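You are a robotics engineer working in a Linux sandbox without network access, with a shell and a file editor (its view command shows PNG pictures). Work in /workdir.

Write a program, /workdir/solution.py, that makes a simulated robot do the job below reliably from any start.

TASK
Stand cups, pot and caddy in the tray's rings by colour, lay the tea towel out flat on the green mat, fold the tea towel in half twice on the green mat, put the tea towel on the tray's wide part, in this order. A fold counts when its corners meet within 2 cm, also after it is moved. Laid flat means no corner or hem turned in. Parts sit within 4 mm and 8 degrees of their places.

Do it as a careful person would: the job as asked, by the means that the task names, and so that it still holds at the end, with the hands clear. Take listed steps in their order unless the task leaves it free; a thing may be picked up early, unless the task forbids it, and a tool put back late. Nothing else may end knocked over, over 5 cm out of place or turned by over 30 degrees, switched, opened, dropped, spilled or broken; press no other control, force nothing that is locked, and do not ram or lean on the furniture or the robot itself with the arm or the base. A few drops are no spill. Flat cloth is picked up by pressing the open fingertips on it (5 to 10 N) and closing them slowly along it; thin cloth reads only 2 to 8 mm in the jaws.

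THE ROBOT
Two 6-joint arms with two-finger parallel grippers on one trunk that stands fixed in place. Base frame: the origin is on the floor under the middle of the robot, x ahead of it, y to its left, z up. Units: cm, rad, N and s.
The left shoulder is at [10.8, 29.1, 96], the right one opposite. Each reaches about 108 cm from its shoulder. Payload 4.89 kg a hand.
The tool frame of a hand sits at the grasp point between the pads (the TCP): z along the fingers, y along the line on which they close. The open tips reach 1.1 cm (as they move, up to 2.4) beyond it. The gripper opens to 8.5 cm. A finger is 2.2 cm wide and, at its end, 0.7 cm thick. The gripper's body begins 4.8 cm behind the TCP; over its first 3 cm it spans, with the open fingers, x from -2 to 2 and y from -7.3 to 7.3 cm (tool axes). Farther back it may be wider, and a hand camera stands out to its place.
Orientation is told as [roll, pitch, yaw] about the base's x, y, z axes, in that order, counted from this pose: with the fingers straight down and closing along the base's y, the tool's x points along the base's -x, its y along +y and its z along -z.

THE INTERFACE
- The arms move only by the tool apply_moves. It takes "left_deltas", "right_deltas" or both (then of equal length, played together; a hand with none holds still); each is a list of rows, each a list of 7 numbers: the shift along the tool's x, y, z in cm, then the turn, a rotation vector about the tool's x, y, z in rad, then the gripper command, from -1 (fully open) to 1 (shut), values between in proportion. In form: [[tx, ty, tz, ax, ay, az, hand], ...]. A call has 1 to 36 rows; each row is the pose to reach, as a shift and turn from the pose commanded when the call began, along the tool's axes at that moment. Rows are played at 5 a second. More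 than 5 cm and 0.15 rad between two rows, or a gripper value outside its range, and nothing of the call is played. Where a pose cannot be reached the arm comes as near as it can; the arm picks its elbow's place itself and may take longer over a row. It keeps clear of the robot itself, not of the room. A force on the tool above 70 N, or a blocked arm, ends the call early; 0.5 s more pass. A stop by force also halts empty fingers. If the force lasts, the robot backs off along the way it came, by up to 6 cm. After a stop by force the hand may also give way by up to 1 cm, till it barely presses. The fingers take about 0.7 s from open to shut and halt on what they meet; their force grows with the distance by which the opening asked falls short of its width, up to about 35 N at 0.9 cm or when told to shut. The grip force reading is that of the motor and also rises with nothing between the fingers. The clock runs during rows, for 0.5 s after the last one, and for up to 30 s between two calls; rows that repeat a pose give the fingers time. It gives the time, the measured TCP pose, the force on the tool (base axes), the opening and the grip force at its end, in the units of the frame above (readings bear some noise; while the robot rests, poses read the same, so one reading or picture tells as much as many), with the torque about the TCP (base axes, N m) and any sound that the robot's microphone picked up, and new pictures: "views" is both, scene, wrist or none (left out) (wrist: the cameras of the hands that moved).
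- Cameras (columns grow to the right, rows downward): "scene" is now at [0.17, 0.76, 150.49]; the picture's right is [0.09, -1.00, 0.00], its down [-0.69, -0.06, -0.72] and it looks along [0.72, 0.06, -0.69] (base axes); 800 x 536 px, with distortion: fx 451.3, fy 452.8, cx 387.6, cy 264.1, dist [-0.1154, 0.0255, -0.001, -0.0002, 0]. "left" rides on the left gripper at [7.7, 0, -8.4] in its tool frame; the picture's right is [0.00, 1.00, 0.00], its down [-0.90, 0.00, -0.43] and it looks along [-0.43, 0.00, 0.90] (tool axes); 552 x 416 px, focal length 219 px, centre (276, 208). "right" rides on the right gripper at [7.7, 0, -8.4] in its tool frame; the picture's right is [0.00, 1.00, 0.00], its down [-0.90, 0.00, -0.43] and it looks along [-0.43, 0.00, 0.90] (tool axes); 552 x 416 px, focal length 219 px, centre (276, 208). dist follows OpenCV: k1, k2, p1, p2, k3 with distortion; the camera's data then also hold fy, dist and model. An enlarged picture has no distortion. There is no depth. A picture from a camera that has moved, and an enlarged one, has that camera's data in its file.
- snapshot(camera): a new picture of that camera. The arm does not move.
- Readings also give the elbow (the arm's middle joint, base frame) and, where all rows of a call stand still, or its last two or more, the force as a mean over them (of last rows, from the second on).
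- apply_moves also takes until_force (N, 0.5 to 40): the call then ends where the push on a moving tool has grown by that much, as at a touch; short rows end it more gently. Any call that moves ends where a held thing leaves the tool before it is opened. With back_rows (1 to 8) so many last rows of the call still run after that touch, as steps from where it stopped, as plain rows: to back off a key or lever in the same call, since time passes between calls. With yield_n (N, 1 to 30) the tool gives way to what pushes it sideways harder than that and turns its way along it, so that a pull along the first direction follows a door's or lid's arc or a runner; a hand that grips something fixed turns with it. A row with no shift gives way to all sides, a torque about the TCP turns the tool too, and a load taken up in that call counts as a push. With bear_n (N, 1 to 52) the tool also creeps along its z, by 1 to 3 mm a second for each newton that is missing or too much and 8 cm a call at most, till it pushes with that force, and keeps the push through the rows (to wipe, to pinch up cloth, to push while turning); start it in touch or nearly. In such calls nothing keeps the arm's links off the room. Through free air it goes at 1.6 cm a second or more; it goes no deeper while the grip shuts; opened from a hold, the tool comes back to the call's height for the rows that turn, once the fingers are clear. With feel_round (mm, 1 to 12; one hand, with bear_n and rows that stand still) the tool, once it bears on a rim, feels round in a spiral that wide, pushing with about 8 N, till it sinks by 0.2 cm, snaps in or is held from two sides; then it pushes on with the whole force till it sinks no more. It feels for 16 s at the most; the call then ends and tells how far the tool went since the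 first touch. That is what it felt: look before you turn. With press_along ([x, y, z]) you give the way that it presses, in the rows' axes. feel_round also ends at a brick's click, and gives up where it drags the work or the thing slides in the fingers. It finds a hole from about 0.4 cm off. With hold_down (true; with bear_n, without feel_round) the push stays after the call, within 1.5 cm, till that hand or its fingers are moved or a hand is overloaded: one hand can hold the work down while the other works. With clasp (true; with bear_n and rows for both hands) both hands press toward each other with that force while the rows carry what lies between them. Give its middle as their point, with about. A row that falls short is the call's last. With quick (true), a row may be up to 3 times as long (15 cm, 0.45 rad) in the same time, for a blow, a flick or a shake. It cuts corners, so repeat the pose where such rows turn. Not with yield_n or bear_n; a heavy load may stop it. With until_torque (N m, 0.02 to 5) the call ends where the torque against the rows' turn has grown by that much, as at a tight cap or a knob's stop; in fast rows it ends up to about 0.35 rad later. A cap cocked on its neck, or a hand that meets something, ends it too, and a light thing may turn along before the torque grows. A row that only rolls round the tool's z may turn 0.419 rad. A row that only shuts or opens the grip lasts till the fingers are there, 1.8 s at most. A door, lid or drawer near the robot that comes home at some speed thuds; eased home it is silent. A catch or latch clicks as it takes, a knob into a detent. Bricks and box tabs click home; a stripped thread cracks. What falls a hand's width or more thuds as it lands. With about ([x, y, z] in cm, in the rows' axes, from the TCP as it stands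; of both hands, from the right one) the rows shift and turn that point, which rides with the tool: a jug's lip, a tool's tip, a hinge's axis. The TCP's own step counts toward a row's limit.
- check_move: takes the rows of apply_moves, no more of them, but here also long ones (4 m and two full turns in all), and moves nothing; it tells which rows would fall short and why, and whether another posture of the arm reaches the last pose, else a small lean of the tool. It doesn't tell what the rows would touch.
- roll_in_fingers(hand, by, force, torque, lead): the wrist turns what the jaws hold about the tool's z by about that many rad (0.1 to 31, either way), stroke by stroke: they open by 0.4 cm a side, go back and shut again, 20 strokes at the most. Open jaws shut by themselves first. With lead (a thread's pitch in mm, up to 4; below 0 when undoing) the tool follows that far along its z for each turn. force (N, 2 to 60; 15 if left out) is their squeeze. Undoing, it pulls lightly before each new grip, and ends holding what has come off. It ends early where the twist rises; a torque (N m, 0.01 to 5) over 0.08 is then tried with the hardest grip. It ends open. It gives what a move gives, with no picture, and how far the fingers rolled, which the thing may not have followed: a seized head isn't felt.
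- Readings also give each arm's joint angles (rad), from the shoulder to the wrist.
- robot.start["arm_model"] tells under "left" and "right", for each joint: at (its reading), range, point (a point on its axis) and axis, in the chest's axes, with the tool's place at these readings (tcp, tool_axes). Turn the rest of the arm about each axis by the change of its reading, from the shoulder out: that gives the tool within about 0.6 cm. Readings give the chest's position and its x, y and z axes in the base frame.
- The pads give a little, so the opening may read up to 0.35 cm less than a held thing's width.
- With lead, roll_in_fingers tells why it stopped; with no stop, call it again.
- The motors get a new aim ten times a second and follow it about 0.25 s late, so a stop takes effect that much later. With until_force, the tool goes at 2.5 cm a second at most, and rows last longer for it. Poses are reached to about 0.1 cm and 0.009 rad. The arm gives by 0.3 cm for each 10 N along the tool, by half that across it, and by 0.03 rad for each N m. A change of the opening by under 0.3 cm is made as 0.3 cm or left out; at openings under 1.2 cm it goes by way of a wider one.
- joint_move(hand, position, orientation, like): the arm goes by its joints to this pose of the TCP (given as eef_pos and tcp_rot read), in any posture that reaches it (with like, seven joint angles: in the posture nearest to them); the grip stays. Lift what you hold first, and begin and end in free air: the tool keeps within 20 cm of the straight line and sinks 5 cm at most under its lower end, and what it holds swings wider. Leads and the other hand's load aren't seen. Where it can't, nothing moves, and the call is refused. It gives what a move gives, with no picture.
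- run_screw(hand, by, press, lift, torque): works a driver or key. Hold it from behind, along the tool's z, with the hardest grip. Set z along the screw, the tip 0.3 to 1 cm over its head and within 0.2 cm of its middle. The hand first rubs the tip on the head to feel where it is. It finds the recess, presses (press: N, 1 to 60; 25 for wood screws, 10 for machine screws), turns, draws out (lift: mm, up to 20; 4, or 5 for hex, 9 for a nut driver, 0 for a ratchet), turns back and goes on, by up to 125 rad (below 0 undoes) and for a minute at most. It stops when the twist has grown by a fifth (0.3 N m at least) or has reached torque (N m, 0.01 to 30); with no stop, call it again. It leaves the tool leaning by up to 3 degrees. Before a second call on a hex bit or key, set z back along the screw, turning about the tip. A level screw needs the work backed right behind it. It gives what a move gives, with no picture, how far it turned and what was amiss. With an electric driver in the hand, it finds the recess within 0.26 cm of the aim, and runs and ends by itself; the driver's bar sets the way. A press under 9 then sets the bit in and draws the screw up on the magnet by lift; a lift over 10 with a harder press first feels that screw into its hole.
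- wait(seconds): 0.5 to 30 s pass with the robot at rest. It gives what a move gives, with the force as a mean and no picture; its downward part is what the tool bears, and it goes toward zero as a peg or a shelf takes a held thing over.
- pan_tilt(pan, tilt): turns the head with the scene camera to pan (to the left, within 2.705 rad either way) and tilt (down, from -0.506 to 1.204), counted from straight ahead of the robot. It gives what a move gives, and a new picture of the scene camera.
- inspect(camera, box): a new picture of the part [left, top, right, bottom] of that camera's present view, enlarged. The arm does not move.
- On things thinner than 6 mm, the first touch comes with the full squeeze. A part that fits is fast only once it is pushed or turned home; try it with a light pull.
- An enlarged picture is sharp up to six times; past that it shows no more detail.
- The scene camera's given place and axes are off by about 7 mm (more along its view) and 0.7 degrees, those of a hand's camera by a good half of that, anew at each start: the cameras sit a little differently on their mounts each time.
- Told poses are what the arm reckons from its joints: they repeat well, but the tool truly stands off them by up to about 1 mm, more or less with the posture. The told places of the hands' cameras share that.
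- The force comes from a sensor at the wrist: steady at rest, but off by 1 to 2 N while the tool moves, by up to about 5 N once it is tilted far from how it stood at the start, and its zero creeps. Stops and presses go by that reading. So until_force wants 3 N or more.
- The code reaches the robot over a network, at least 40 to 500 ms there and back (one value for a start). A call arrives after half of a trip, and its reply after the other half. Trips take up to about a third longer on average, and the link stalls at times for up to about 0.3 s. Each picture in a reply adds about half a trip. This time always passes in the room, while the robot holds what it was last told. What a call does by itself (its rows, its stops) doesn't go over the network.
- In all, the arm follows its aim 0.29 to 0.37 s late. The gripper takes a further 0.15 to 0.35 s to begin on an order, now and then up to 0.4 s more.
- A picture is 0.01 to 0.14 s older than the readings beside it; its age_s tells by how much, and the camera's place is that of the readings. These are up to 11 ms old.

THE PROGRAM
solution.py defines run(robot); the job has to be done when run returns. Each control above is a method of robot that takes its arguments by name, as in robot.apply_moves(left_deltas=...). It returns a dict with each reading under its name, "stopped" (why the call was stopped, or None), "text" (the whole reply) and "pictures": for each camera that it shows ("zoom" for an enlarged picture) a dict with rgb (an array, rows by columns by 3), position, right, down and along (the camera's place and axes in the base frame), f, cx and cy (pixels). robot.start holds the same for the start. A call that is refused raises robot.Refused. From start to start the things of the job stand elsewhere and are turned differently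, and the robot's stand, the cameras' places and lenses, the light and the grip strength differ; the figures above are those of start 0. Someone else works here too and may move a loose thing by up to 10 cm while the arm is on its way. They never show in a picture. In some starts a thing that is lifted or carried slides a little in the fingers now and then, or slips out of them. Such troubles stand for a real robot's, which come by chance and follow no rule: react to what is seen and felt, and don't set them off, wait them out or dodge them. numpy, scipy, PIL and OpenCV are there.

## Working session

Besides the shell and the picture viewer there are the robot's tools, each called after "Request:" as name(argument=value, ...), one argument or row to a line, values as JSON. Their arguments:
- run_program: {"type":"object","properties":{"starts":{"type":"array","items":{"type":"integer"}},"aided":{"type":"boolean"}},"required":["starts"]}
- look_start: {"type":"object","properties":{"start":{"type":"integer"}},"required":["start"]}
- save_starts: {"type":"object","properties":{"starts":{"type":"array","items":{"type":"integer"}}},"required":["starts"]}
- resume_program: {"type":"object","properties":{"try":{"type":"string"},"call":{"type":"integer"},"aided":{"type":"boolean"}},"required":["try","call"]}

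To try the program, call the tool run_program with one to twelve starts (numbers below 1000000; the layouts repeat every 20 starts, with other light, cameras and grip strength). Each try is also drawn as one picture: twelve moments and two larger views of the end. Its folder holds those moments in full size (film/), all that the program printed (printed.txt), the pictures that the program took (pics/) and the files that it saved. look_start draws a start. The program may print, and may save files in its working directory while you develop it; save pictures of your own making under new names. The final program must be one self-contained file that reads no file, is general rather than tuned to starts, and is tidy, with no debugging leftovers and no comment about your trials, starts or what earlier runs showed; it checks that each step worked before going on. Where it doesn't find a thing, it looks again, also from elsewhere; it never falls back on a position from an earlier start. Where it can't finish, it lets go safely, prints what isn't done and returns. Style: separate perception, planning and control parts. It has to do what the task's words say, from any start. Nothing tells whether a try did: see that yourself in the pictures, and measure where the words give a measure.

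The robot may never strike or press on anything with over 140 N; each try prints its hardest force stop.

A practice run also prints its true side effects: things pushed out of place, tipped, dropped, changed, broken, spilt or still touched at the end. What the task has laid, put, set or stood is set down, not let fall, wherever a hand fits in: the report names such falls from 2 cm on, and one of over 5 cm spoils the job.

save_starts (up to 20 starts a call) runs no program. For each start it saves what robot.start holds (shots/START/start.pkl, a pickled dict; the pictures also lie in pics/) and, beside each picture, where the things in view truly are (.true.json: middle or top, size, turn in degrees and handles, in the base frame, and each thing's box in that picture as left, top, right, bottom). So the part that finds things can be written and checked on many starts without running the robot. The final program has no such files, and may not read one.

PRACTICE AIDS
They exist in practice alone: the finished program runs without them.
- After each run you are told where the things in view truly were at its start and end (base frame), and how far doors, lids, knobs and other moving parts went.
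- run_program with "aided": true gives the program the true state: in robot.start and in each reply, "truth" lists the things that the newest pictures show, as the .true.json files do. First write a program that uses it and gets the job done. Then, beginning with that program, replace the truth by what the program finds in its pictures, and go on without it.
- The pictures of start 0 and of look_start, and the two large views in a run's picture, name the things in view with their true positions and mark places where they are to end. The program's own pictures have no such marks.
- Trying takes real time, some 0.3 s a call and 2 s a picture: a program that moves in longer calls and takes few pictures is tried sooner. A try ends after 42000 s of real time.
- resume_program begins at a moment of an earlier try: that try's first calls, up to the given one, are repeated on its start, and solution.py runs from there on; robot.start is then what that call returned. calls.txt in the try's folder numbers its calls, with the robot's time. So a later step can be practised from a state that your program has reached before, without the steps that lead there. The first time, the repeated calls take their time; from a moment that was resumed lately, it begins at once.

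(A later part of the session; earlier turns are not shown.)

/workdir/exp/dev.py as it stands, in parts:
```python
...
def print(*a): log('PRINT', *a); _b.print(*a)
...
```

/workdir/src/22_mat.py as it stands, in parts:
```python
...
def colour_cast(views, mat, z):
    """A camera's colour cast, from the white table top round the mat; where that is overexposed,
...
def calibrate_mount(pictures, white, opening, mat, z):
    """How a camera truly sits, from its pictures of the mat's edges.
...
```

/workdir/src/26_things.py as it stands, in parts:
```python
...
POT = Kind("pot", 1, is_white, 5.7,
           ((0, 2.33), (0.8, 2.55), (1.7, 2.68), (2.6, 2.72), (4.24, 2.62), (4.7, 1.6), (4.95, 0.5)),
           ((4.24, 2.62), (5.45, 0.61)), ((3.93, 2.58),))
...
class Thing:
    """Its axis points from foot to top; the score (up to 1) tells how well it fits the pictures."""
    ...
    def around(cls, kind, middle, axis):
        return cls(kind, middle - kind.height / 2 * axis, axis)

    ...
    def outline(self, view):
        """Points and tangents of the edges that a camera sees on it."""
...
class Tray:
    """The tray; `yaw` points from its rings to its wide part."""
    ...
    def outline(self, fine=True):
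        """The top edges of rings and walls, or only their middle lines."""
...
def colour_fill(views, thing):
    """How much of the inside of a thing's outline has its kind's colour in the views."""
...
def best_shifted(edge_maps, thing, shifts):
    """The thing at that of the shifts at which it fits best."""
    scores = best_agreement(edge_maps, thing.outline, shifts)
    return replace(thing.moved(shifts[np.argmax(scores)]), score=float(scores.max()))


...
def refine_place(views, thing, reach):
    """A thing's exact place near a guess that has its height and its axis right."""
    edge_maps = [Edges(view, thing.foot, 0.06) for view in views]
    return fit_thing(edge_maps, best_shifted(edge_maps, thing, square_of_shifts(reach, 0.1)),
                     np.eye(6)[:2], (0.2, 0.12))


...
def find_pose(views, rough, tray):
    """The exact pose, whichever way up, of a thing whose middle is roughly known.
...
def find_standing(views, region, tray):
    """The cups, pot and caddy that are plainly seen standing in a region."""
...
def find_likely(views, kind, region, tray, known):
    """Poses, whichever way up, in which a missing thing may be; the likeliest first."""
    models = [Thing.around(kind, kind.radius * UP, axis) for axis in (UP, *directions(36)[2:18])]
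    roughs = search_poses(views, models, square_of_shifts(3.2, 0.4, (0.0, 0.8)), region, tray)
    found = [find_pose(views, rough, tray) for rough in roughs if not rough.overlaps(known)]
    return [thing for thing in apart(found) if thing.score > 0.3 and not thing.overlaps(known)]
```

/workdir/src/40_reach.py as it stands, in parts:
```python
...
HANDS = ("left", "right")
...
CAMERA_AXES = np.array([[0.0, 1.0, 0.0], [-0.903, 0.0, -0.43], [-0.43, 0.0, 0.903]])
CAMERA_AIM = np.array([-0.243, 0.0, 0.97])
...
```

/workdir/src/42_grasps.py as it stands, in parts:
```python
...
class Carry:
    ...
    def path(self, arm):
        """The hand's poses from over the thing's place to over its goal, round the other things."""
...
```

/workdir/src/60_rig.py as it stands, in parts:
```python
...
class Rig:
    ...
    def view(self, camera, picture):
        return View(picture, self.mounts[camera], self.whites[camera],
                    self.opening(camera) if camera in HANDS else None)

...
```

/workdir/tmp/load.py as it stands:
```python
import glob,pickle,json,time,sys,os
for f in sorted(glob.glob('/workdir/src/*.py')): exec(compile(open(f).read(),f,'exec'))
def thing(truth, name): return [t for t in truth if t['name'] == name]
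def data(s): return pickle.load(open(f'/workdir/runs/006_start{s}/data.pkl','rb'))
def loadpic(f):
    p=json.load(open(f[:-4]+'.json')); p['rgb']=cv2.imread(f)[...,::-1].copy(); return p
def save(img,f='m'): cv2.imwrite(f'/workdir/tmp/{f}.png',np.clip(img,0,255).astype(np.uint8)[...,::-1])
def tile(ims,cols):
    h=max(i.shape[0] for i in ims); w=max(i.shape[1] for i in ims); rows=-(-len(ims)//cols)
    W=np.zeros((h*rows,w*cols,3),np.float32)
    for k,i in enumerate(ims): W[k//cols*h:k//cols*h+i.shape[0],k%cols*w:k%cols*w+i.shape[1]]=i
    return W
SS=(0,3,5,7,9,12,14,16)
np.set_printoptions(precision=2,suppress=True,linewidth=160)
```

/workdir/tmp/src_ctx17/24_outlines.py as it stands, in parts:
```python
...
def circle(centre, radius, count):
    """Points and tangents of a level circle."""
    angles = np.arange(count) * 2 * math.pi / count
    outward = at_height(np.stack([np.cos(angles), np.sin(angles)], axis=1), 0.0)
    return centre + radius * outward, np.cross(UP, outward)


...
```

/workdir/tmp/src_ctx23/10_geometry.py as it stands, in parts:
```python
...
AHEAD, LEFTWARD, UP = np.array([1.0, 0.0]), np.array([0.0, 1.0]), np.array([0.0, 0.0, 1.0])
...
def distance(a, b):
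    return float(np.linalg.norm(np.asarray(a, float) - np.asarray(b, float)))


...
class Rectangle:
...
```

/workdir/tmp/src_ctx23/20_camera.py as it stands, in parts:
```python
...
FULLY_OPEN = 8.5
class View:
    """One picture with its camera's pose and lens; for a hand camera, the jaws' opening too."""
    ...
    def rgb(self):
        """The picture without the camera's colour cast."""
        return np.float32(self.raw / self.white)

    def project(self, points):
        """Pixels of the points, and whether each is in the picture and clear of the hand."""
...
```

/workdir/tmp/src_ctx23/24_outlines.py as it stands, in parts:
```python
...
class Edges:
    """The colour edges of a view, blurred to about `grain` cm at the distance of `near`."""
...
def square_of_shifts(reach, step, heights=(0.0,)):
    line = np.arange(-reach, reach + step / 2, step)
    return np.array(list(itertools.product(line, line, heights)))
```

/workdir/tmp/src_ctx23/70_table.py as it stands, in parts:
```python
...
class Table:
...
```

View /workdir/runs/056_start247/film.png

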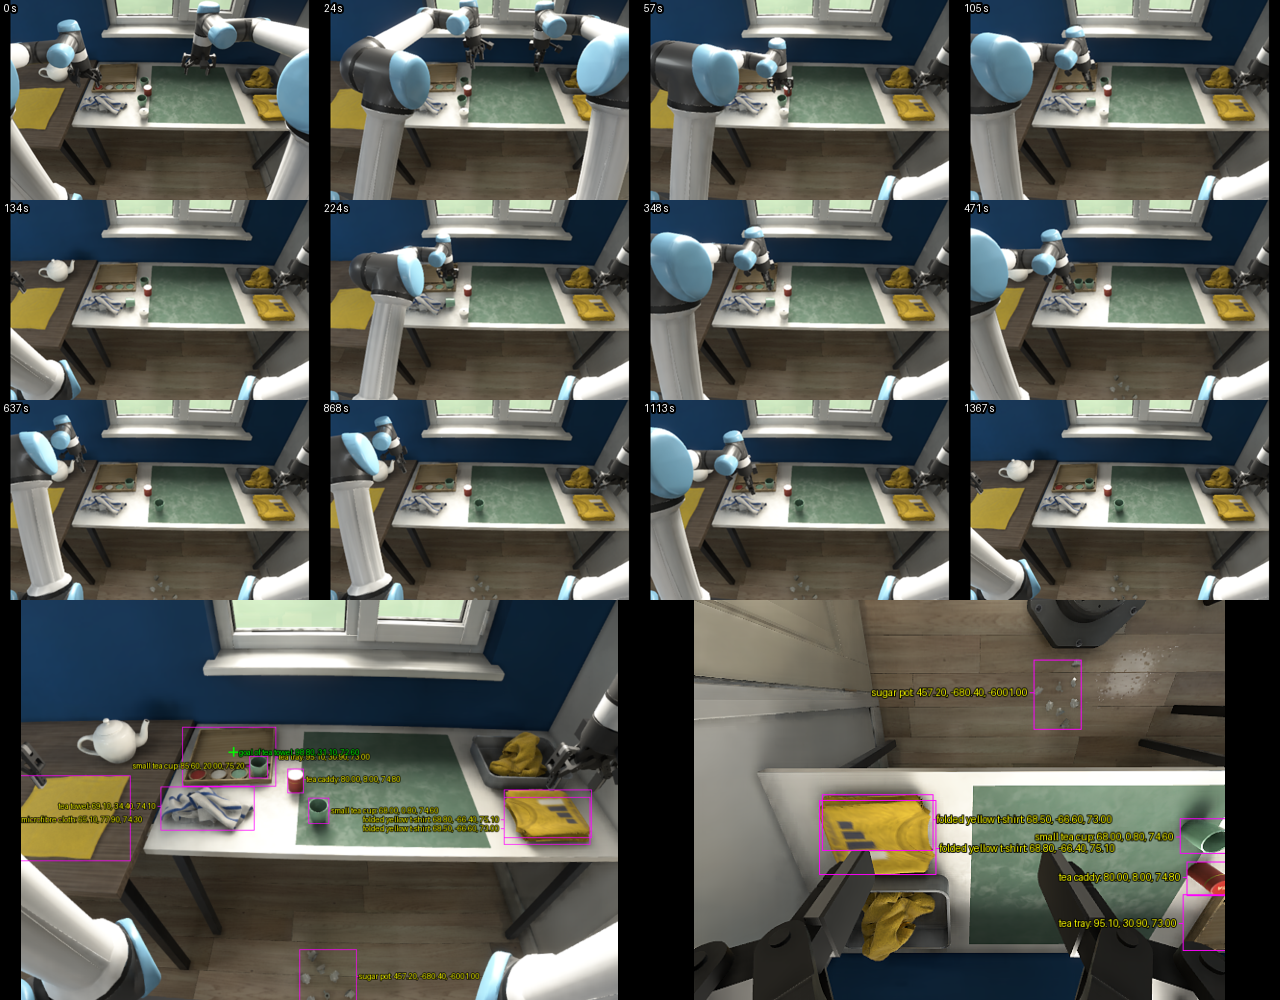

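```bash
cd /workdir; python3 - <<'E'
exec(open('/workdir/tmp/load.py').read())
d='runs/056_start246/pics/'
ims=[cv2.imread(d+f+'.png')[...,::-1] for f in ('028_zoom','030_left','033_left','036_left','038_left','041_left')]
ims=[cv2.resize(i,(552,416)) for i in ims]
save(tile(ims,3))
E
head -60 runs/056_start246/calls.txt | tr '\n' ';'; sed -n 60,135p src/20_camera.py; cat src/70_table.py | sed -n 36,140p
```

```text
1 2.2 s apply_moves;2 2.3 s snapshot;3 5.1 s apply_moves;4 5.2 s snapshot;5 8.1 s apply_moves;6 16.1 s apply_moves;7 18.2 s apply_moves;8 20.3 s apply_moves;9 24.4 s apply_moves;10 24.5 s snapshot;11 24.7 s snapshot;12 27.6 s apply_moves;13 27.8 s snapshot;14 27.9 s snapshot;15 30.3 s apply_moves;16 30.4 s snapshot;17 30.6 s snapshot;18 33.6 s apply_moves;19 33.7 s snapshot;20 33.9 s snapshot;21 38.3 s apply_moves;22 38.4 s inspect;23 39.0 s inspect;24 41.9 s apply_moves;25 42.0 s snapshot;26 45.0 s apply_moves;27 45.1 s snapshot;28 79.1 s apply_moves;29 79.2 s snapshot;30 82.4 s apply_moves;31 82.5 s snapshot;32 85.7 s apply_moves;33 85.8 s snapshot;34 93.6 s apply_moves;35 95.0 s apply_moves;36 95.1 s snapshot;37 98.3 s apply_moves;38 98.4 s snapshot;39 101.6 s apply_moves;40 101.7 s snapshot;41 108.5 s apply_moves;42 108.6 s snapshot;43 113.0 s apply_moves;44 114.5 s apply_moves;45 116.5 s apply_moves;46 118.8 s apply_moves;47 119.0 s snapshot;48 121.0 s apply_moves;49 121.1 s snapshot;50 124.8 s apply_moves;51 125.9 s apply_moves;52 127.9 s apply_moves;53 131.2 s apply_moves;54 131.3 s snapshot;55 135.7 s apply_moves;56 137.0 s apply_moves;57 138.9 s apply_moves;58 141.9 s apply_moves;59 142.0 s snapshot;60 144.1 s apply_moves;
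class TopView:
    """A rectangular piece of a level plane as if seen from straight above."""

    def __init__(self, view, low, high, z, cell):
        self.low, self.cell = np.asarray(low, float), cell
        shape = np.ceil((np.asarray(high) - self.low) / cell).astype(int)
        self.grid = self.place(np.moveaxis(np.indices(shape), 0, -1))
        self.rgb, self.seen = view.sample(view.rgb, at_height(self.grid, z))

    def place(self, index):
        return self.low + np.asarray(index) * self.cell

    def lookup(self, image, points):
        """Values of an image on this grid at the nearest cells; zero beyond its border."""
        index = np.rint((np.asarray(points)[..., :2] - self.low) / self.cell).astype(int)
        inside = ((index >= 0) & (index < image.shape[:2])).all(axis=-1)
        index = index * inside[..., None]
        return image[index[..., 0], index[..., 1]] * inside


def chroma(rgb):
    """Log ratios green to red and blue to green: colour apart from brightness."""
    logs = np.log(np.maximum(rgb, 0) + 6.0)
    return logs[..., 1] - logs[..., 0], logs[..., 2] - logs[..., 1]


def is_green(rgb):
    """Holds under glare too, and whether a camera's cast is warm or cold."""
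    over_red, blue_over = chroma(rgb)
    return (over_red - blue_over > 0.14) & (over_red + blue_over > -0.25) & (blue_over < 0.1)


def is_blue(rgb):
    over_red, blue_over = chroma(rgb)
    return (blue_over > 0.2) & (over_red > 0.1)


def is_red(rgb):
    over_red, blue_over = chroma(rgb)
    return (over_red < -0.55) & (blue_over > -0.45)


def is_white(rgb):
    over_red, blue_over = chroma(rgb)
    return (np.abs(over_red + 0.03) < 0.13) & (np.abs(blue_over + 0.02) < 0.15)


def is_wood(rgb):
    over_red, blue_over = chroma(rgb)
    return (np.abs(over_red + 0.2) < 0.17) & (np.abs(blue_over + 0.42) < 0.28)


def is_brownish(rgb):
    return chroma(rgb)[1] < -0.1


def rough_cast(rgb):
    """A camera's colour cast, if the brightest parts of its picture are truly white."""
    colours = np.float32(rgb).reshape(-1, 3)
    bright = colours[colours.min(axis=1) >= np.percentile(colours.min(axis=1), 92)]
    return np.median(bright / np.maximum(bright.mean(axis=1, keepdims=True), 1), axis=0)


def disc(radius):
    size = 2 * int(round(radius)) + 1
    return cv2.getStructuringElement(cv2.MORPH_ELLIPSE, (size, size))


def opened(mask, radius):
    return cv2.morphologyEx(np.uint8(mask), cv2.MORPH_OPEN, disc(radius)) > 0


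def closed(mask, radius):
    return cv2.morphologyEx(np.uint8(mask), cv2.MORPH_CLOSE, disc(radius)) > 0

    @property
    def things_side(self):
        """The part of that region which is the table's own top."""
        return self.mat.centre + (-31.0, 0.0), self.mat.centre + (31.0, 68.0)

    @property
    def other_side(self):
        return self.mat.centre + (-34.0, -50.0), self.mat.centre + (34.0, 0.0)

    def clear_of_wall(self, low, high):
        """The part of a region in which the wall's colour can't be taken for the towel's."""
        limit = self.mat.centre + (22.0, 68.0)
        return np.minimum(low, limit - 10.0), np.minimum(high, limit)


def locate_mat(rig, variant):
    """The table with its rough height, and the head's view of it."""
    place = ((60.0, -15.0), (68.0, -35.0), (62.0, 0.0))[variant % 3]
    rig.move({"left": [PARKED["left"]], "right": [Pose(at_height(place, 108.0))]})
    from_hand = rig.look("right")
    rig.park(HANDS)
    if variant:
        rig.turn_head(0.15 * (-1) ** variant, 0.8)
    from_head = rig.look("scene")
    z = guess_table_height(from_head, from_hand)
    mat = z and find_mat(from_head, z)
    if not mat:
        raise Trouble("the green mat was not found")
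    return Table(z, mat), from_head


def touch_table(rig, table):
    """The table's exact height, felt with the fingertips on the mat."""
    def tip_at(z):
        return Pose.placing(tip_reach(3.0) * UP, at_height(table.mat.point(-0.3, 0.4), z), 0.0, (0, 0))

    rig.preset(["right"], 3.0)
    rig.go("right", tip_at(max(table.z + 15, rig.tip("right")[2] - 15)))
    if not rig.go_until_touch("right", tip_at(table.z - 10), pace=0.45):
        raise Trouble("the table was not felt under the mat")
    z = rig.tip("right")[2]
    rig.rise(["right"], z + 15)
    return z


def calibrate_cameras(rig, table, variant):
    """Finds each camera's colour cast and true mounting, and with them the exact table."""
    targets = {"right": table.mat.point(-0.4, 0.45), "left": table.mat.point(0.75, 0.4)}
    pictures = {hand: [] for hand in targets}
    rig.preset(HANDS, FULLY_OPEN)
    for standoff, yaw, tilt in ((36, 1.1, -0.15), (30, 0.4, 0.4), (44, 0.0, 0.0), (38, -1.1, -0.1)):
        rig.move({hand: [rig.arms[hand].viewpoint(at_height(target, table.z), standoff + 2 * variant,
                                                  yaw, tilt)] for hand, target in targets.items()})
        for hand in targets:
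            pictures[hand].append(rig.picture(hand))
    rig.park(HANDS)
    pictures["scene"] = [rig.picture("scene", at_height(table.mat.corners(3.0), table.z))]
    mat = table.mat
    for camera, shots in pictures.items():
        opening = FULLY_OPEN if camera in HANDS else None
        white = colour_cast([View(shot, opening=opening) for shot in shots], mat, table.z)
        mount, mat, misfit = calibrate_mount(shots, white, opening, mat, table.z)
        if misfit > 1.0:
            raise Trouble(f"the {camera} camera does not show the mat's edges clearly")
        rig.whites[camera], rig.mounts[camera] = white, mount
    edge_x = table_edge_x([rig.view("right", shot) for shot in pictures["right"]], mat, table.z)
    if edge_x is None:
        raise Trouble("the table's near edge was not found")
    return Table(table.z, mat, edge_x)


def measure_table(rig):
    """Finds the table and the mat and calibrates the cameras; from other places if need be."""
    for variant in range(4):
        try:
            table, view = locate_mat(rig, variant)
            table.z = touch_table(rig, table)
            table.mat = find_mat(view, table.z) or table.mat
            return calibrate_cameras(rig, table, variant)
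        except Trouble as trouble:
            print(f"Looking again: {trouble}.")
            rig.rise(HANDS, PARKED["right"].position[2])
    raise Trouble("the table and the mat could not be measured")
```

View /workdir/tmp/m.png

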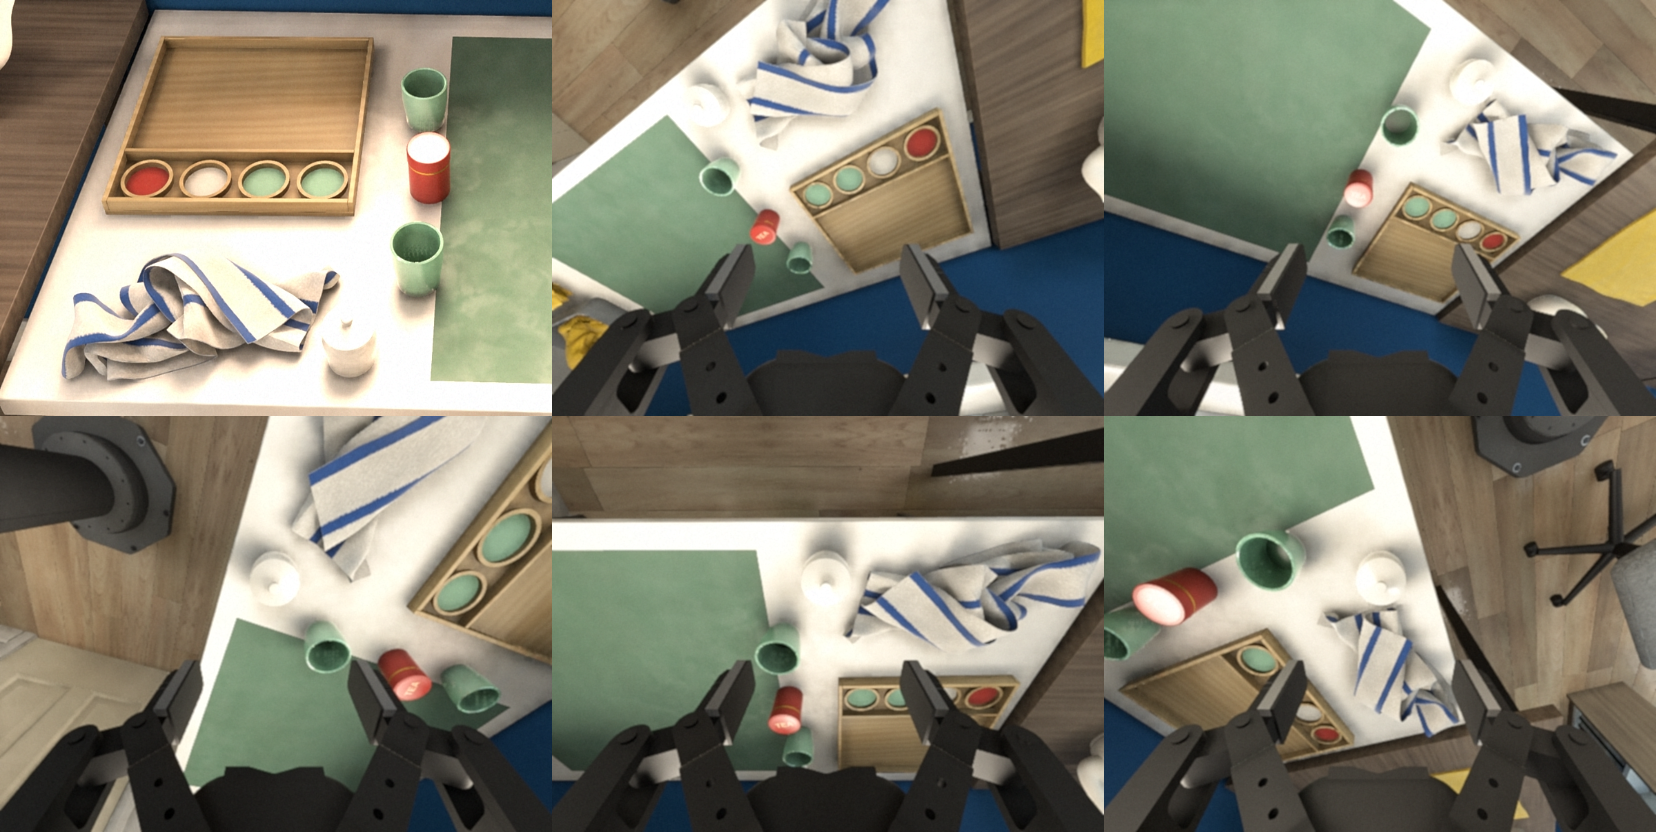

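```bash
cd /workdir; cat > tmp/recal.py <<'E'
exec(open('/workdir/tmp/load.py').read())
def recal(run, mat_xy, z=72.05):
    """mounts and whites of a finished run from its saved pictures"""
    f=f'/workdir/tmp/recal_{run}.pkl'
    if os.path.exists(f): return pickle.load(open(f,'rb'))
    fs=sorted(glob.glob(f'/workdir/runs/{run}/pics/*.png')); P={'right':[x for x in fs if 'right' in x][2:6],'left':[x for x in fs if 'left' in x][1:5],'scene':[x for x in fs if 'zoom' in x][:1]}
    mat=Rectangle(np.array(mat_xy,float),LEFTWARD,54,52); out={}
    for cam,names in P.items():
        shots=[loadpic(x) for x in names]; opening=FULLY_OPEN if cam in HANDS else None
        white=colour_cast([View(s,opening=opening) for s in shots],mat,z)
        mount,mat,misfit=calibrate_mount(shots,white,opening,mat,z); out[cam]=(mount,white)
    pickle.dump(out,open(f,'wb')); return out
def rview(run,cal,name,opening=8.5):
    cam='scene' if 'zoom' in name or 'scene' in name else name.split('_')[1]
    return View(loadpic(f'/workdir/runs/{run}/pics/{name}.png'),*cal[cam],opening if cam in HANDS else None)
def dd(t): return f"{t.kind.name} {np.round(t.middle,2)} tilt {math.degrees(t.tilt):.0f} sc {t.score:.2f}"
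E
cat > tmp/t127.py <<'E'
exec(open('/workdir/tmp/recal.py').read())
run='056_start246'; cal=recal(run,(84,-20.2)); print(cal)
V=[rview(run,cal,n) for n in ('028_zoom','030_left','033_left')]; C=[rview(run,cal,n) for n in ('036_left','038_left','041_left')]
tray=Tray(np.array([92.4,31.1]),math.radians(1),72.05); table=Table(72.05,Rectangle(np.array([84,-20.2]),LEFTWARD,54,52),55)
pot=Thing(POT,np.array([60.5,14.8,72.05]),UP)
for v in V+C: print('single',dd(refine_place([v],pot,0.3)),round(colour_fill([v],pot),2))
print(dd(refine_place(V,pot,0.5)),dd(refine_place(V+C,pot,0.5)),dd(find_pose(V+C,pot,tray)))
st=find_standing(V,table.things_side,tray); print([dd(t) for t in st])
print([dd(t) for t in find_likely(V,POT,table.things_side,tray,st)])
ims=[]
for v in V+C:
    c=v.project(pot.middle)[0]; r=int(5*v.focal[0]/distance(v.position,pot.middle)); M=np.float32([[200/r,0,200-c[0]*200/r],[0,200/r,200-c[1]*200/r]])
    im=cv2.warpAffine(np.float32(v.raw),M,(400,400),flags=cv2.INTER_CUBIC); im=np.clip((im-150)*2.4,0,255); im2=im.copy()
    for p in v.project(pot.outline(v)[0])[0]: cv2.circle(im2,tuple(int(x) for x in M@np.r_[p,1]),2,(255,0,0),-1)
    ims+=[im2]
save(tile(ims,3))
E
python3 tmp/t127.py
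```

```text
{'right': (array([-0.36,  0.19,  0.21,  0.  , -0.01,  0.  ]), array([0.96, 1.03, 1.01])), 'left': (array([ 0.11, -0.08, -0.72, -0.01, -0.  ,  0.  ]), array([1.06, 1.02, 0.92], dtype=float32)), 'scene': (array([-0.9 ,  0.2 ,  1.38, -0.01,  0.01,  0.  ]), array([1.15, 0.99, 0.86]))}
single pot [60.65 15.03 74.9 ] tilt 0 sc 0.36 0.4
single pot [60.56 14.97 74.9 ] tilt 0 sc 0.38 1.0
single pot [60.6  14.99 74.9 ] tilt 0 sc 0.48 1.0
single pot [60.6  14.88 74.9 ] tilt 0 sc 0.56 1.0
single pot [60.6  14.92 74.9 ] tilt 0 sc 0.45 1.0
single pot [60.58 14.95 74.9 ] tilt 0 sc 0.59 1.0
pot [60.6 15.  74.9] tilt 0 sc 0.40 pot [60.6  14.94 74.9 ] tilt 0 sc 0.46 pot [60.59 14.95 74.9 ] tilt 0 sc 0.46
['cup [70.14  8.85 74.65] tilt 0 sc 0.78', 'cup [94.04  9.21 74.65] tilt 0 sc 0.74', 'caddy [82.93  8.34 74.9 ] tilt 0 sc 0.87']
['pot [60.6  15.01 74.9 ] tilt 0 sc 0.40', 'pot [109.33  42.35  75.16] tilt 33 sc 0.34', 'pot [59.41 34.28 76.32] tilt 54 sc 0.34']
```

View /workdir/tmp/m.png

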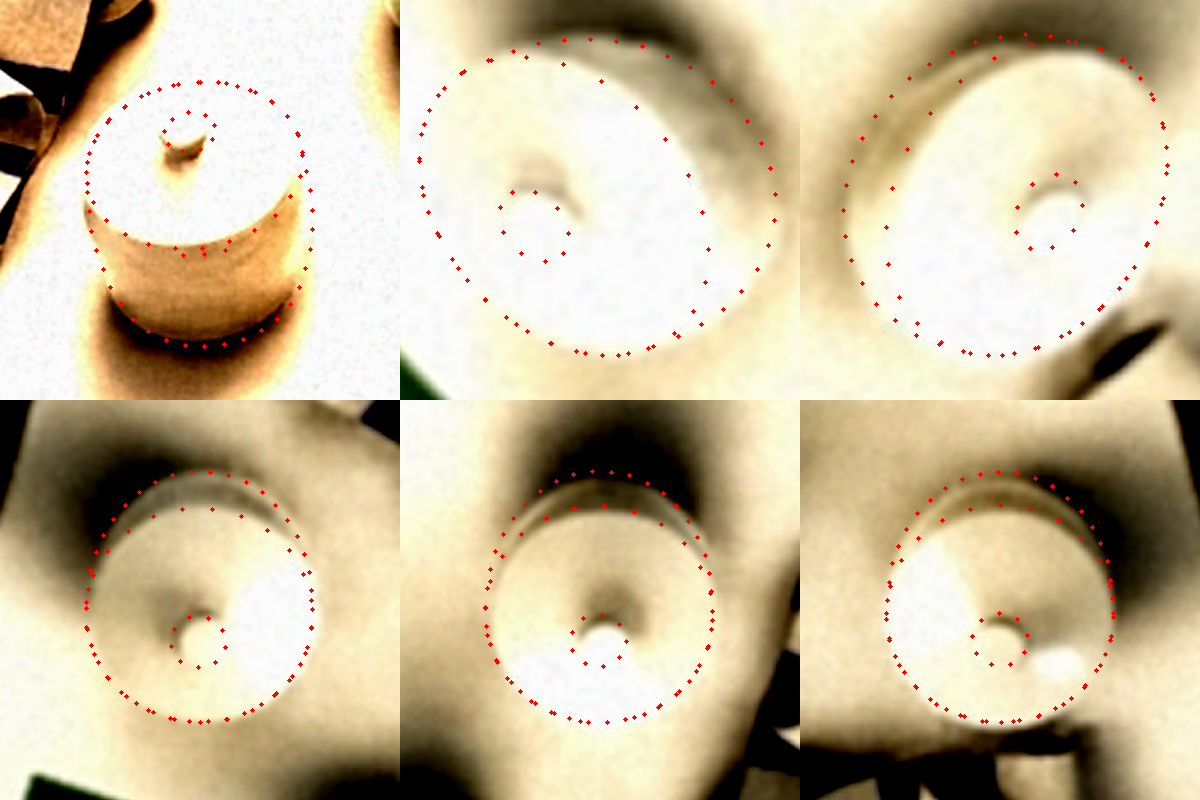

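```bash
cd /workdir; cat > tmp/t128.py <<'E'
import re,glob,collections,numpy as np
D=collections.defaultdict(list)
for f in sorted(glob.glob('runs/04[2-9]*/log.txt')+glob.glob('runs/05*/log.txt')):
    for l in open(f):
        m=re.search(r"find_pose \((\d+), '(\w+) .* tilt (\d+) az \S+ sc (\S+) err \[([^\]]*)\] tilt (\d+)",l)
        if m:
            e=np.linalg.norm([float(x) for x in m.group(5).split()])
            D[(m.group(2),'close' if int(m.group(1))>3 else 'far','up' if m.group(3)=='0' else 'tilt','TRUE' if e<1.0 else 'false')].append(float(m.group(4)))
for k in sorted(D):
    v=np.sort(D[k]); print(k,len(v),v[:6] if k[3]=='TRUE' else v[::-1][:8])
E
python3 tmp/t128.py
```

```text
('caddy', 'close', 'tilt', 'TRUE') 30 [0.64 0.65 0.66 0.66 0.68 0.68]
('caddy', 'close', 'up', 'TRUE') 4 [0.68 0.71 0.71 0.73]
('caddy', 'far', 'tilt', 'TRUE') 34 [0.58 0.6  0.61 0.61 0.62 0.64]
('caddy', 'far', 'tilt', 'false') 9 [0.61 0.6  0.52 0.43 0.39 0.27 0.24 0.23]
('caddy', 'far', 'up', 'TRUE') 1 [0.19]
('caddy', 'far', 'up', 'false') 81 [0.27 0.2  0.16 0.14 0.14 0.12 0.12 0.12]
('cup', 'close', 'tilt', 'TRUE') 19 [0.59 0.68 0.68 0.68 0.69 0.69]
('cup', 'close', 'up', 'false') 2 [0.56 0.05]
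('cup', 'far', 'tilt', 'TRUE') 19 [0.55 0.59 0.6  0.61 0.62 0.62]
('cup', 'far', 'tilt', 'false') 40 [0.63 0.62 0.6  0.57 0.56 0.52 0.5  0.49]
('cup', 'far', 'up', 'false') 29 [0.47 0.21 0.2  0.17 0.12 0.09 0.09 0.08]
('pot', 'close', 'tilt', 'TRUE') 8 [0.52 0.53 0.61 0.65 0.66 0.69]
('pot', 'close', 'tilt', 'false') 47 [0.63 0.39 0.38 0.38 0.38 0.38 0.38 0.37]
('pot', 'close', 'up', 'TRUE') 22 [0.31 0.32 0.39 0.4  0.41 0.41]
('pot', 'close', 'up', 'false') 20 [0.36 0.34 0.34 0.33 0.31 0.3  0.3  0.3 ]
('pot', 'far', 'tilt', 'TRUE') 8 [0.46 0.56 0.63 0.64 0.67 0.68]
('pot', 'far', 'tilt', 'false') 112 [0.54 0.53 0.53 0.53 0.52 0.51 0.51 0.5 ]
('pot', 'far', 'up', 'TRUE') 23 [0.33 0.34 0.38 0.38 0.42 0.44]
('pot', 'far', 'up', 'false') 64 [0.35 0.33 0.31 0.31 0.3  0.3  0.3  0.3 ]
```

```bash
cd /workdir; grep -l "find_pose (6, 'pot" runs/04[2-9]*/log.txt runs/05*/log.txt | while read f; do echo $f $(grep "find_pose (6, 'pot" $f | grep "tilt 0 az" | sed 's/.* sc \([0-9.-]*\) err \[ *\([^ ]*\).*/\1(\2)/' | tr '\n' ' '); done | cut -c1-420; ls runs/043_start93/pics | grep png | head -30 | tr '\n' ' '
cat > tmp/t129.py <<'E'
exec(open('/workdir/tmp/recal.py').read())
# group close-view triples with their survey views
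def groups(run,mat,tray,truth):
    cal=recal(run,mat); names=[os.path.basename(f)[:-4] for f in sorted(glob.glob(f'/workdir/runs/{run}/pics/*.png'))]; out=[]
    zs=[i for i,n in enumerate(names) if 'zoom' in n][1:]
    for a,b in zip(zs,zs[1:]+[len(names)]):
        tri=[]
        for n in names[a+3:b]:
            if 'left' not in n: continue
            p=json.load(open(f'/workdir/runs/{run}/pics/{n}.json')); ax=np.array([p['right'],p['down'],p['along']]).T
            t=np.array(p['position'])+24.0*ax@(CAMERA_AXES@CAMERA_AIM)
            if tri and distance(t,tri[-1][0])<0.4: tri[-1][1].append(n)
            else: tri.append([t,[n]])
        out+=[dict(run=run,mat=mat,tray=tray,far=names[a:a+3],close=ns,target=t,true=truth is not None and distance(t[:2],truth)<1.5) for t,ns in tri if len(ns)==3 and 73<t[2]<79]
    return out
G=groups('056_start246',(84,-20.2),((92.4,31.1),1),(60.5,14.8))+groups('056_start247',(84,-20.2),((95.1,30.9),3),None)[8:]+groups('043_start93',(84,-15.2),((92.2,35.3),-3),(58.3,22.1))
pickle.dump(G,open('/workdir/tmp/potG.pkl','wb'))
import collections; print(collections.Counter((g['run'],g['true']) for g in G))
for g in G:
    if g['run']=='056_start247': print(g['target'],end=' ')
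E
python3 tmp/t129.py
```

```text
runs/042_start60/log.txt 0.58(0.02)
runs/042_start62/log.txt
runs/042_start63/log.txt 0.58(-0.11) 0.20(-7.38) 0.59(-0.03)
runs/042_start66/log.txt 0.16(2.7) 0.22(-8.33) 0.43(0.71)
runs/042_start72/log.txt
runs/042_start74/log.txt
runs/042_start77/log.txt
runs/042_start78/log.txt 0.57(-0.06) 0.20(0.77) 0.23(0.5) 0.15(-1.95) 0.32(-0.44) 0.31(-0.42)
runs/043_start93/log.txt 0.19(12.89) 0.42(-0.07) 0.30(7.44) 0.42(-0.05) 0.39(-0.05) 0.41(-0.03) 0.41(-0.04) 0.21(48.89) 0.34(7.3) 0.18(37.36) 0.40(-0.07) 0.43(-0.05) 0.19(12.87) 0.41(-0.04) 0.30(7.46) 0.43(-0.05) 0.36(7.3) 0.41(-0.08) 0.29(7.48) 0.42(-0.05) 0.34(7.25)
runs/049_start202/log.txt 0.57(0.11)
runs/049_start84/log.txt 0.49(0.15) 0.20(3.57)
runs/049_start93/log.txt 0.49(-0.05) 0.30(7.6)
runs/055_start113/log.txt 0.55(0.06) 0.33(7.32)
000_left.png 000_right.png 000_scene.png 002_right.png 004_scene.png 012_right.png 013_left.png 015_right.png 016_left.png 019_right.png 020_left.png 022_right.png 023_left.png 026_zoom.png 027_zoom.png 029_left.png 032_left.png 035_left.png 037_left.png 040_left.png 044_left.png 046_left.png 049_left.png 053_left.png 055_left.png 058_left.png 062_left.png 064_left.png 067_left.png 070_left.png Counter({('043_start93', False): 41, ('056_start247', False): 21, ('056_start246', False): 16, ('056_start246', True): 14, ('043_start93', True): 11})
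[66.99 25.79 74.77] [83.94 46.49 75.14] [75.99 28.56 75.71] [64.89 37.42 76.27] [66.96 25.58 74.66] [65.04 37.66 75.51] [84.53 46.36 74.35] [76.01 28.52 75.72] [66.45 25.47 75.35] [64.72 37.5  76.05] [66.81 25.81 74.35] [75.42 26.96 75.86] [67.38 25.82 74.19] [68.76 41.54 75.09] [84.01 46.24 74.93] [66.31 25.57 75.36] [75.72 28.33 75.89] [64.92 37.5  76.18] [110.48  51.45  75.16] [67.06 25.69 74.65] [75.38 27.13 76.  ] 
```

```bash
cd /workdir; cat > tmp/t130.py <<'E'
exec(open('/workdir/tmp/recal.py').read())
G=pickle.load(open('/workdir/tmp/potG.pkl','rb')); part=int(sys.argv[1])
G=[g for g in G if g['true']][::3]+[g for g in G if not g['true']][::2]; G=G[part::2]
_init=Edges.__init__; MODE=[0]
def init(self,view,near,grain):
    _init(self,view,near,grain); m=MODE[0]
    if m==0: return
    level=cv2.GaussianBlur(view.rgb.mean(axis=2),(0,0),2)+25; tr=self.tensor[...,0]
    if m==1: noise=1.5*np.median(tr*level**2)/level**2+1e-4
    if m==2: noise=0.4*np.median(tr)+1e-4+0*tr
    if m==3: noise=0.5*np.median(tr*level**2)/level**2+1e-4
    self.direction=np.float32(self.tensor[...,1:]/(tr+noise)[...,None])
Edges.__init__=init
for g in G:
    cal=recal(g['run'],g['mat']); V=[rview(g['run'],cal,n) for n in g['far']]; C=[rview(g['run'],cal,n) for n in g['close']]
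    tray=Tray(np.array(g['tray'][0]),math.radians(g['tray'][1]),72.05); MODE[0]=0
    t=find_pose(V+C,Thing.around(POT,g['target'],UP),tray); o=[]
    for m in range(4):
        MODE[0]=m
        o+=[best_shifted([Edges(v,t.middle,0.06) for v in vs],t,square_of_shifts(0.1,0.1)).score for vs in (V,C)]
    print('TRUE ' if g['true'] else 'false',g['run'][-3:],np.round(t.middle,0),f"tilt {math.degrees(t.tilt):3.0f} {t.score:.2f} fill {colour_fill(V+C,t):.2f}",np.array(o),flush=True)
E
(timeout 570 python3 tmp/t130.py 0 > tmp/o0.txt 2>&1 &) ; timeout 570 python3 tmp/t130.py 1 > tmp/o1.txt; sleep 8; cat tmp/o0.txt tmp/o1.txt | sort
```

```text
TRUE  246 [61. 15. 75.] tilt   0 0.36 fill 0.91 [0.34 0.39 0.39 0.49 0.39 0.48 0.41 0.55]
TRUE  246 [61. 15. 75.] tilt   0 0.36 fill 0.91 [0.36 0.38 0.42 0.48 0.42 0.47 0.44 0.54]
TRUE  246 [61. 15. 75.] tilt   0 0.40 fill 0.91 [0.4  0.41 0.46 0.52 0.46 0.5  0.49 0.57]
TRUE  246 [61. 15. 75.] tilt   0 0.41 fill 0.91 [0.4  0.43 0.48 0.56 0.47 0.54 0.51 0.62]
TRUE  246 [61. 15. 75.] tilt   0 0.46 fill 0.91 [0.41 0.53 0.49 0.66 0.48 0.64 0.52 0.7 ]
TRUE  t93 [58. 22. 75.] tilt   0 0.41 fill 1.00 [0.49 0.37 0.57 0.5  0.55 0.48 0.61 0.57]
TRUE  t93 [58. 22. 75.] tilt   0 0.41 fill 1.00 [0.51 0.35 0.58 0.47 0.57 0.45 0.62 0.53]
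TRUE  t93 [58. 22. 75.] tilt   0 0.42 fill 1.00 [0.49 0.38 0.57 0.49 0.56 0.48 0.61 0.55]
TRUE  t93 [58. 22. 75.] tilt   0 0.42 fill 1.00 [0.49 0.38 0.57 0.5  0.56 0.48 0.61 0.56]
false 246 [107.  27.  75.] tilt   0 0.06 fill 0.53 [0.08 0.1  0.06 0.1  0.1  0.1  0.09 0.1 ]
false 246 [109.  28.  75.] tilt  46 0.24 fill 0.65 [0.33 0.32 0.3  0.3  0.37 0.32 0.34 0.3 ]
false 246 [56. 40. 74.] tilt 103 0.32 fill 0.71 [0.41 0.37 0.44 0.38 0.46 0.4  0.48 0.4 ]
false 246 [57. 39. 76.] tilt  76 0.31 fill 0.71 [0.34 0.36 0.37 0.36 0.39 0.38 0.4  0.38]
false 246 [59. 34. 75.] tilt   0 0.17 fill 0.72 [0.2  0.17 0.22 0.18 0.23 0.18 0.24 0.19]
false 246 [59. 39. 76.] tilt 104 0.33 fill 0.78 [0.31 0.36 0.31 0.39 0.32 0.4  0.31 0.41]
false 246 [59. 39. 77.] tilt 105 0.34 fill 0.79 [0.29 0.38 0.29 0.4  0.29 0.41 0.29 0.42]
false 246 [60. 34. 75.] tilt   0 0.16 fill 0.68 [0.18 0.18 0.2  0.19 0.2  0.19 0.21 0.19]
false 247 [110.  51.  75.] tilt   0 0.26 fill 0.87 [0.28 0.25 0.23 0.25 0.31 0.26 0.28 0.26]
false 247 [66. 25. 75.] tilt   0 0.20 fill 0.78 [0.25 0.19 0.29 0.22 0.29 0.22 0.31 0.25]
false 247 [66. 25. 75.] tilt   0 0.23 fill 0.80 [0.28 0.21 0.32 0.24 0.32 0.24 0.33 0.25]
false 247 [66. 25. 75.] tilt   0 0.23 fill 0.83 [0.25 0.25 0.29 0.28 0.3  0.28 0.31 0.3 ]
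false 247 [66. 26. 75.] tilt   0 0.21 fill 0.81 [0.23 0.23 0.26 0.27 0.27 0.27 0.28 0.28]
false 247 [67. 26. 75.] tilt  72 0.34 fill 0.74 [0.39 0.33 0.41 0.35 0.41 0.36 0.42 0.37]
false 247 [76. 28. 75.] tilt  93 0.37 fill 0.95 [0.35 0.39 0.36 0.42 0.36 0.43 0.36 0.43]
false 247 [76. 29. 75.] tilt  85 0.35 fill 0.94 [0.38 0.33 0.4  0.35 0.4  0.36 0.4  0.37]
false 247 [76. 29. 76.] tilt  85 0.35 fill 0.93 [0.38 0.32 0.4  0.36 0.4  0.36 0.4  0.38]
false 247 [85. 47. 75.] tilt   0 0.03 fill 0.82 [-0.02  0.09 -0.02  0.08 -0.04  0.07 -0.04  0.07]
false 247 [85. 47. 75.] tilt  63 0.32 fill 0.79 [0.44 0.25 0.42 0.23 0.45 0.25 0.43 0.24]
false t93 [107.  52.  75.] tilt  74 0.33 fill 0.90 [0.35 0.34 0.32 0.34 0.36 0.34 0.34 0.34]
false t93 [107.  52.  75.] tilt  77 0.34 fill 0.91 [0.36 0.34 0.32 0.34 0.37 0.35 0.34 0.35]
false t93 [108.  51.  76.] tilt  41 0.32 fill 0.78 [0.33 0.33 0.29 0.34 0.34 0.35 0.32 0.36]
false t93 [108.  51.  76.] tilt  42 0.33 fill 0.78 [0.37 0.32 0.33 0.34 0.39 0.35 0.37 0.36]
false t93 [110.  58.  74.] tilt 143 0.39 fill 0.72 [0.34 0.49 0.27 0.47 0.4  0.52 0.35 0.51]
false t93 [66. 35. 75.] tilt   0 0.28 fill 0.85 [0.27 0.31 0.29 0.33 0.3  0.34 0.31 0.34]
false t93 [66. 35. 75.] tilt   0 0.30 fill 0.81 [0.27 0.35 0.29 0.37 0.3  0.38 0.3  0.38]
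false t93 [66. 35. 75.] tilt   0 0.30 fill 0.83 [0.27 0.35 0.3  0.36 0.3  0.37 0.31 0.38]
false t93 [67. 58. 75.] tilt  92 0.35 fill 1.00 [0.4  0.35 0.41 0.35 0.48 0.42 0.48 0.41]
false t93 [68. 58. 75.] tilt  93 0.32 fill 1.00 [0.43 0.25 0.44 0.25 0.51 0.34 0.51 0.33]
false t93 [68. 58. 75.] tilt  99 0.31 fill 1.00 [0.27 0.38 0.28 0.37 0.34 0.47 0.34 0.46]
false t93 [74. 58. 75.] tilt  86 0.31 fill 1.00 [0.32 0.3  0.32 0.29 0.4  0.39 0.38 0.37]
false t93 [77. 58. 74.] tilt 115 0.34 fill 1.00 [0.35 0.35 0.34 0.35 0.42 0.44 0.41 0.42]
false t93 [77. 58. 75.] tilt 115 0.36 fill 1.00 [0.39 0.34 0.38 0.34 0.46 0.42 0.44 0.41]
false t93 [78. 58. 75.] tilt  66 0.35 fill 1.00 [0.39 0.33 0.38 0.33 0.47 0.42 0.45 0.41]
false t93 [78. 58. 75.] tilt  86 0.38 fill 1.00 [0.39 0.4  0.38 0.4  0.45 0.48 0.44 0.47]
false t93 [78. 59. 75.] tilt  84 0.33 fill 1.00 [0.41 0.31 0.4  0.3  0.48 0.37 0.46 0.36]
false t93 [78. 59. 75.] tilt  87 0.34 fill 1.00 [0.36 0.35 0.35 0.35 0.42 0.4  0.4  0.39]
false t93 [96. 57. 75.] tilt   0 0.19 fill 0.98 [0.16 0.22 0.12 0.21 0.21 0.26 0.17 0.25]
false t93 [96. 58. 75.] tilt  81 0.36 fill 0.98 [0.3  0.41 0.27 0.39 0.35 0.49 0.32 0.47]
```

```bash
cd /workdir; grep -n "is_white" src/*.py; for n in 050 053 059 062 068 074 077; do python3 -c "
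import json;p=json.load(open('runs/056_start246/pics/${n}_left.json'));print('$n',p['position'],p['along'])"; done; sed -n 60,76p runs/056_start246/calls.txt | tr '\n' ';'; ls runs/056_start246/film; python3 - <<'E'
exec(open('/workdir/tmp/load.py').read())
d='runs/056_start246/pics/'
ims=[cv2.imread(d+f+'.png')[...,::-1] for f in ('062_left','068_left','074_left','077_left','085_zoom','088_left')]
ims=[cv2.resize(i,(552,416)) for i in ims]
save(tile(ims,3))
E
```

```text
src/20_camera.py:103:def is_white(rgb):
src/26_things.py:26:POT = Kind("pot", 1, is_white, 5.7,
src/30_towel.py:22:    amid_white = ndimage.uniform_filter(np.float32(is_white(top.rgb)), 21) > 0.2
050 [56.47, 26.76, 98.92] [0.1896, 0.4833, -0.8547]
053 [62.41, 8.85, 91.68] [0.4283, -0.0043, -0.9036]
059 [74.91, 20.95, 91.52] [0.4349, -0.0047, -0.9004]
062 [74.84, 20.74, 86.85] [0.4272, -0.0011, -0.9042]
068 [89.85, 17.64, 89.93] [0.2712, -0.5357, -0.7997]
074 [78.15, 35.97, 90.03] [0.272, -0.5349, -0.7999]
077 [78.16, 35.99, 85.36] [0.2716, -0.535, -0.8]
60 144.1 s apply_moves;61 144.2 s snapshot;62 147.8 s apply_moves;63 149.1 s apply_moves;64 151.0 s apply_moves;65 152.1 s apply_moves;66 154.0 s apply_moves;67 157.3 s apply_moves;68 157.4 s inspect;69 160.6 s apply_moves;70 160.7 s snapshot;71 163.7 s apply_moves;72 163.8 s snapshot;73 192.2 s apply_moves;74 192.3 s snapshot;75 195.4 s apply_moves;76 195.6 s snapshot;00_0s.png
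01_24s.png
02_79s.png
03_121s.png
04_152s.png
05_219s.png
06_327s.png
07_451s.png
08_616s.png
09_916s.png
10_1132s.png
11_1374s.png
```

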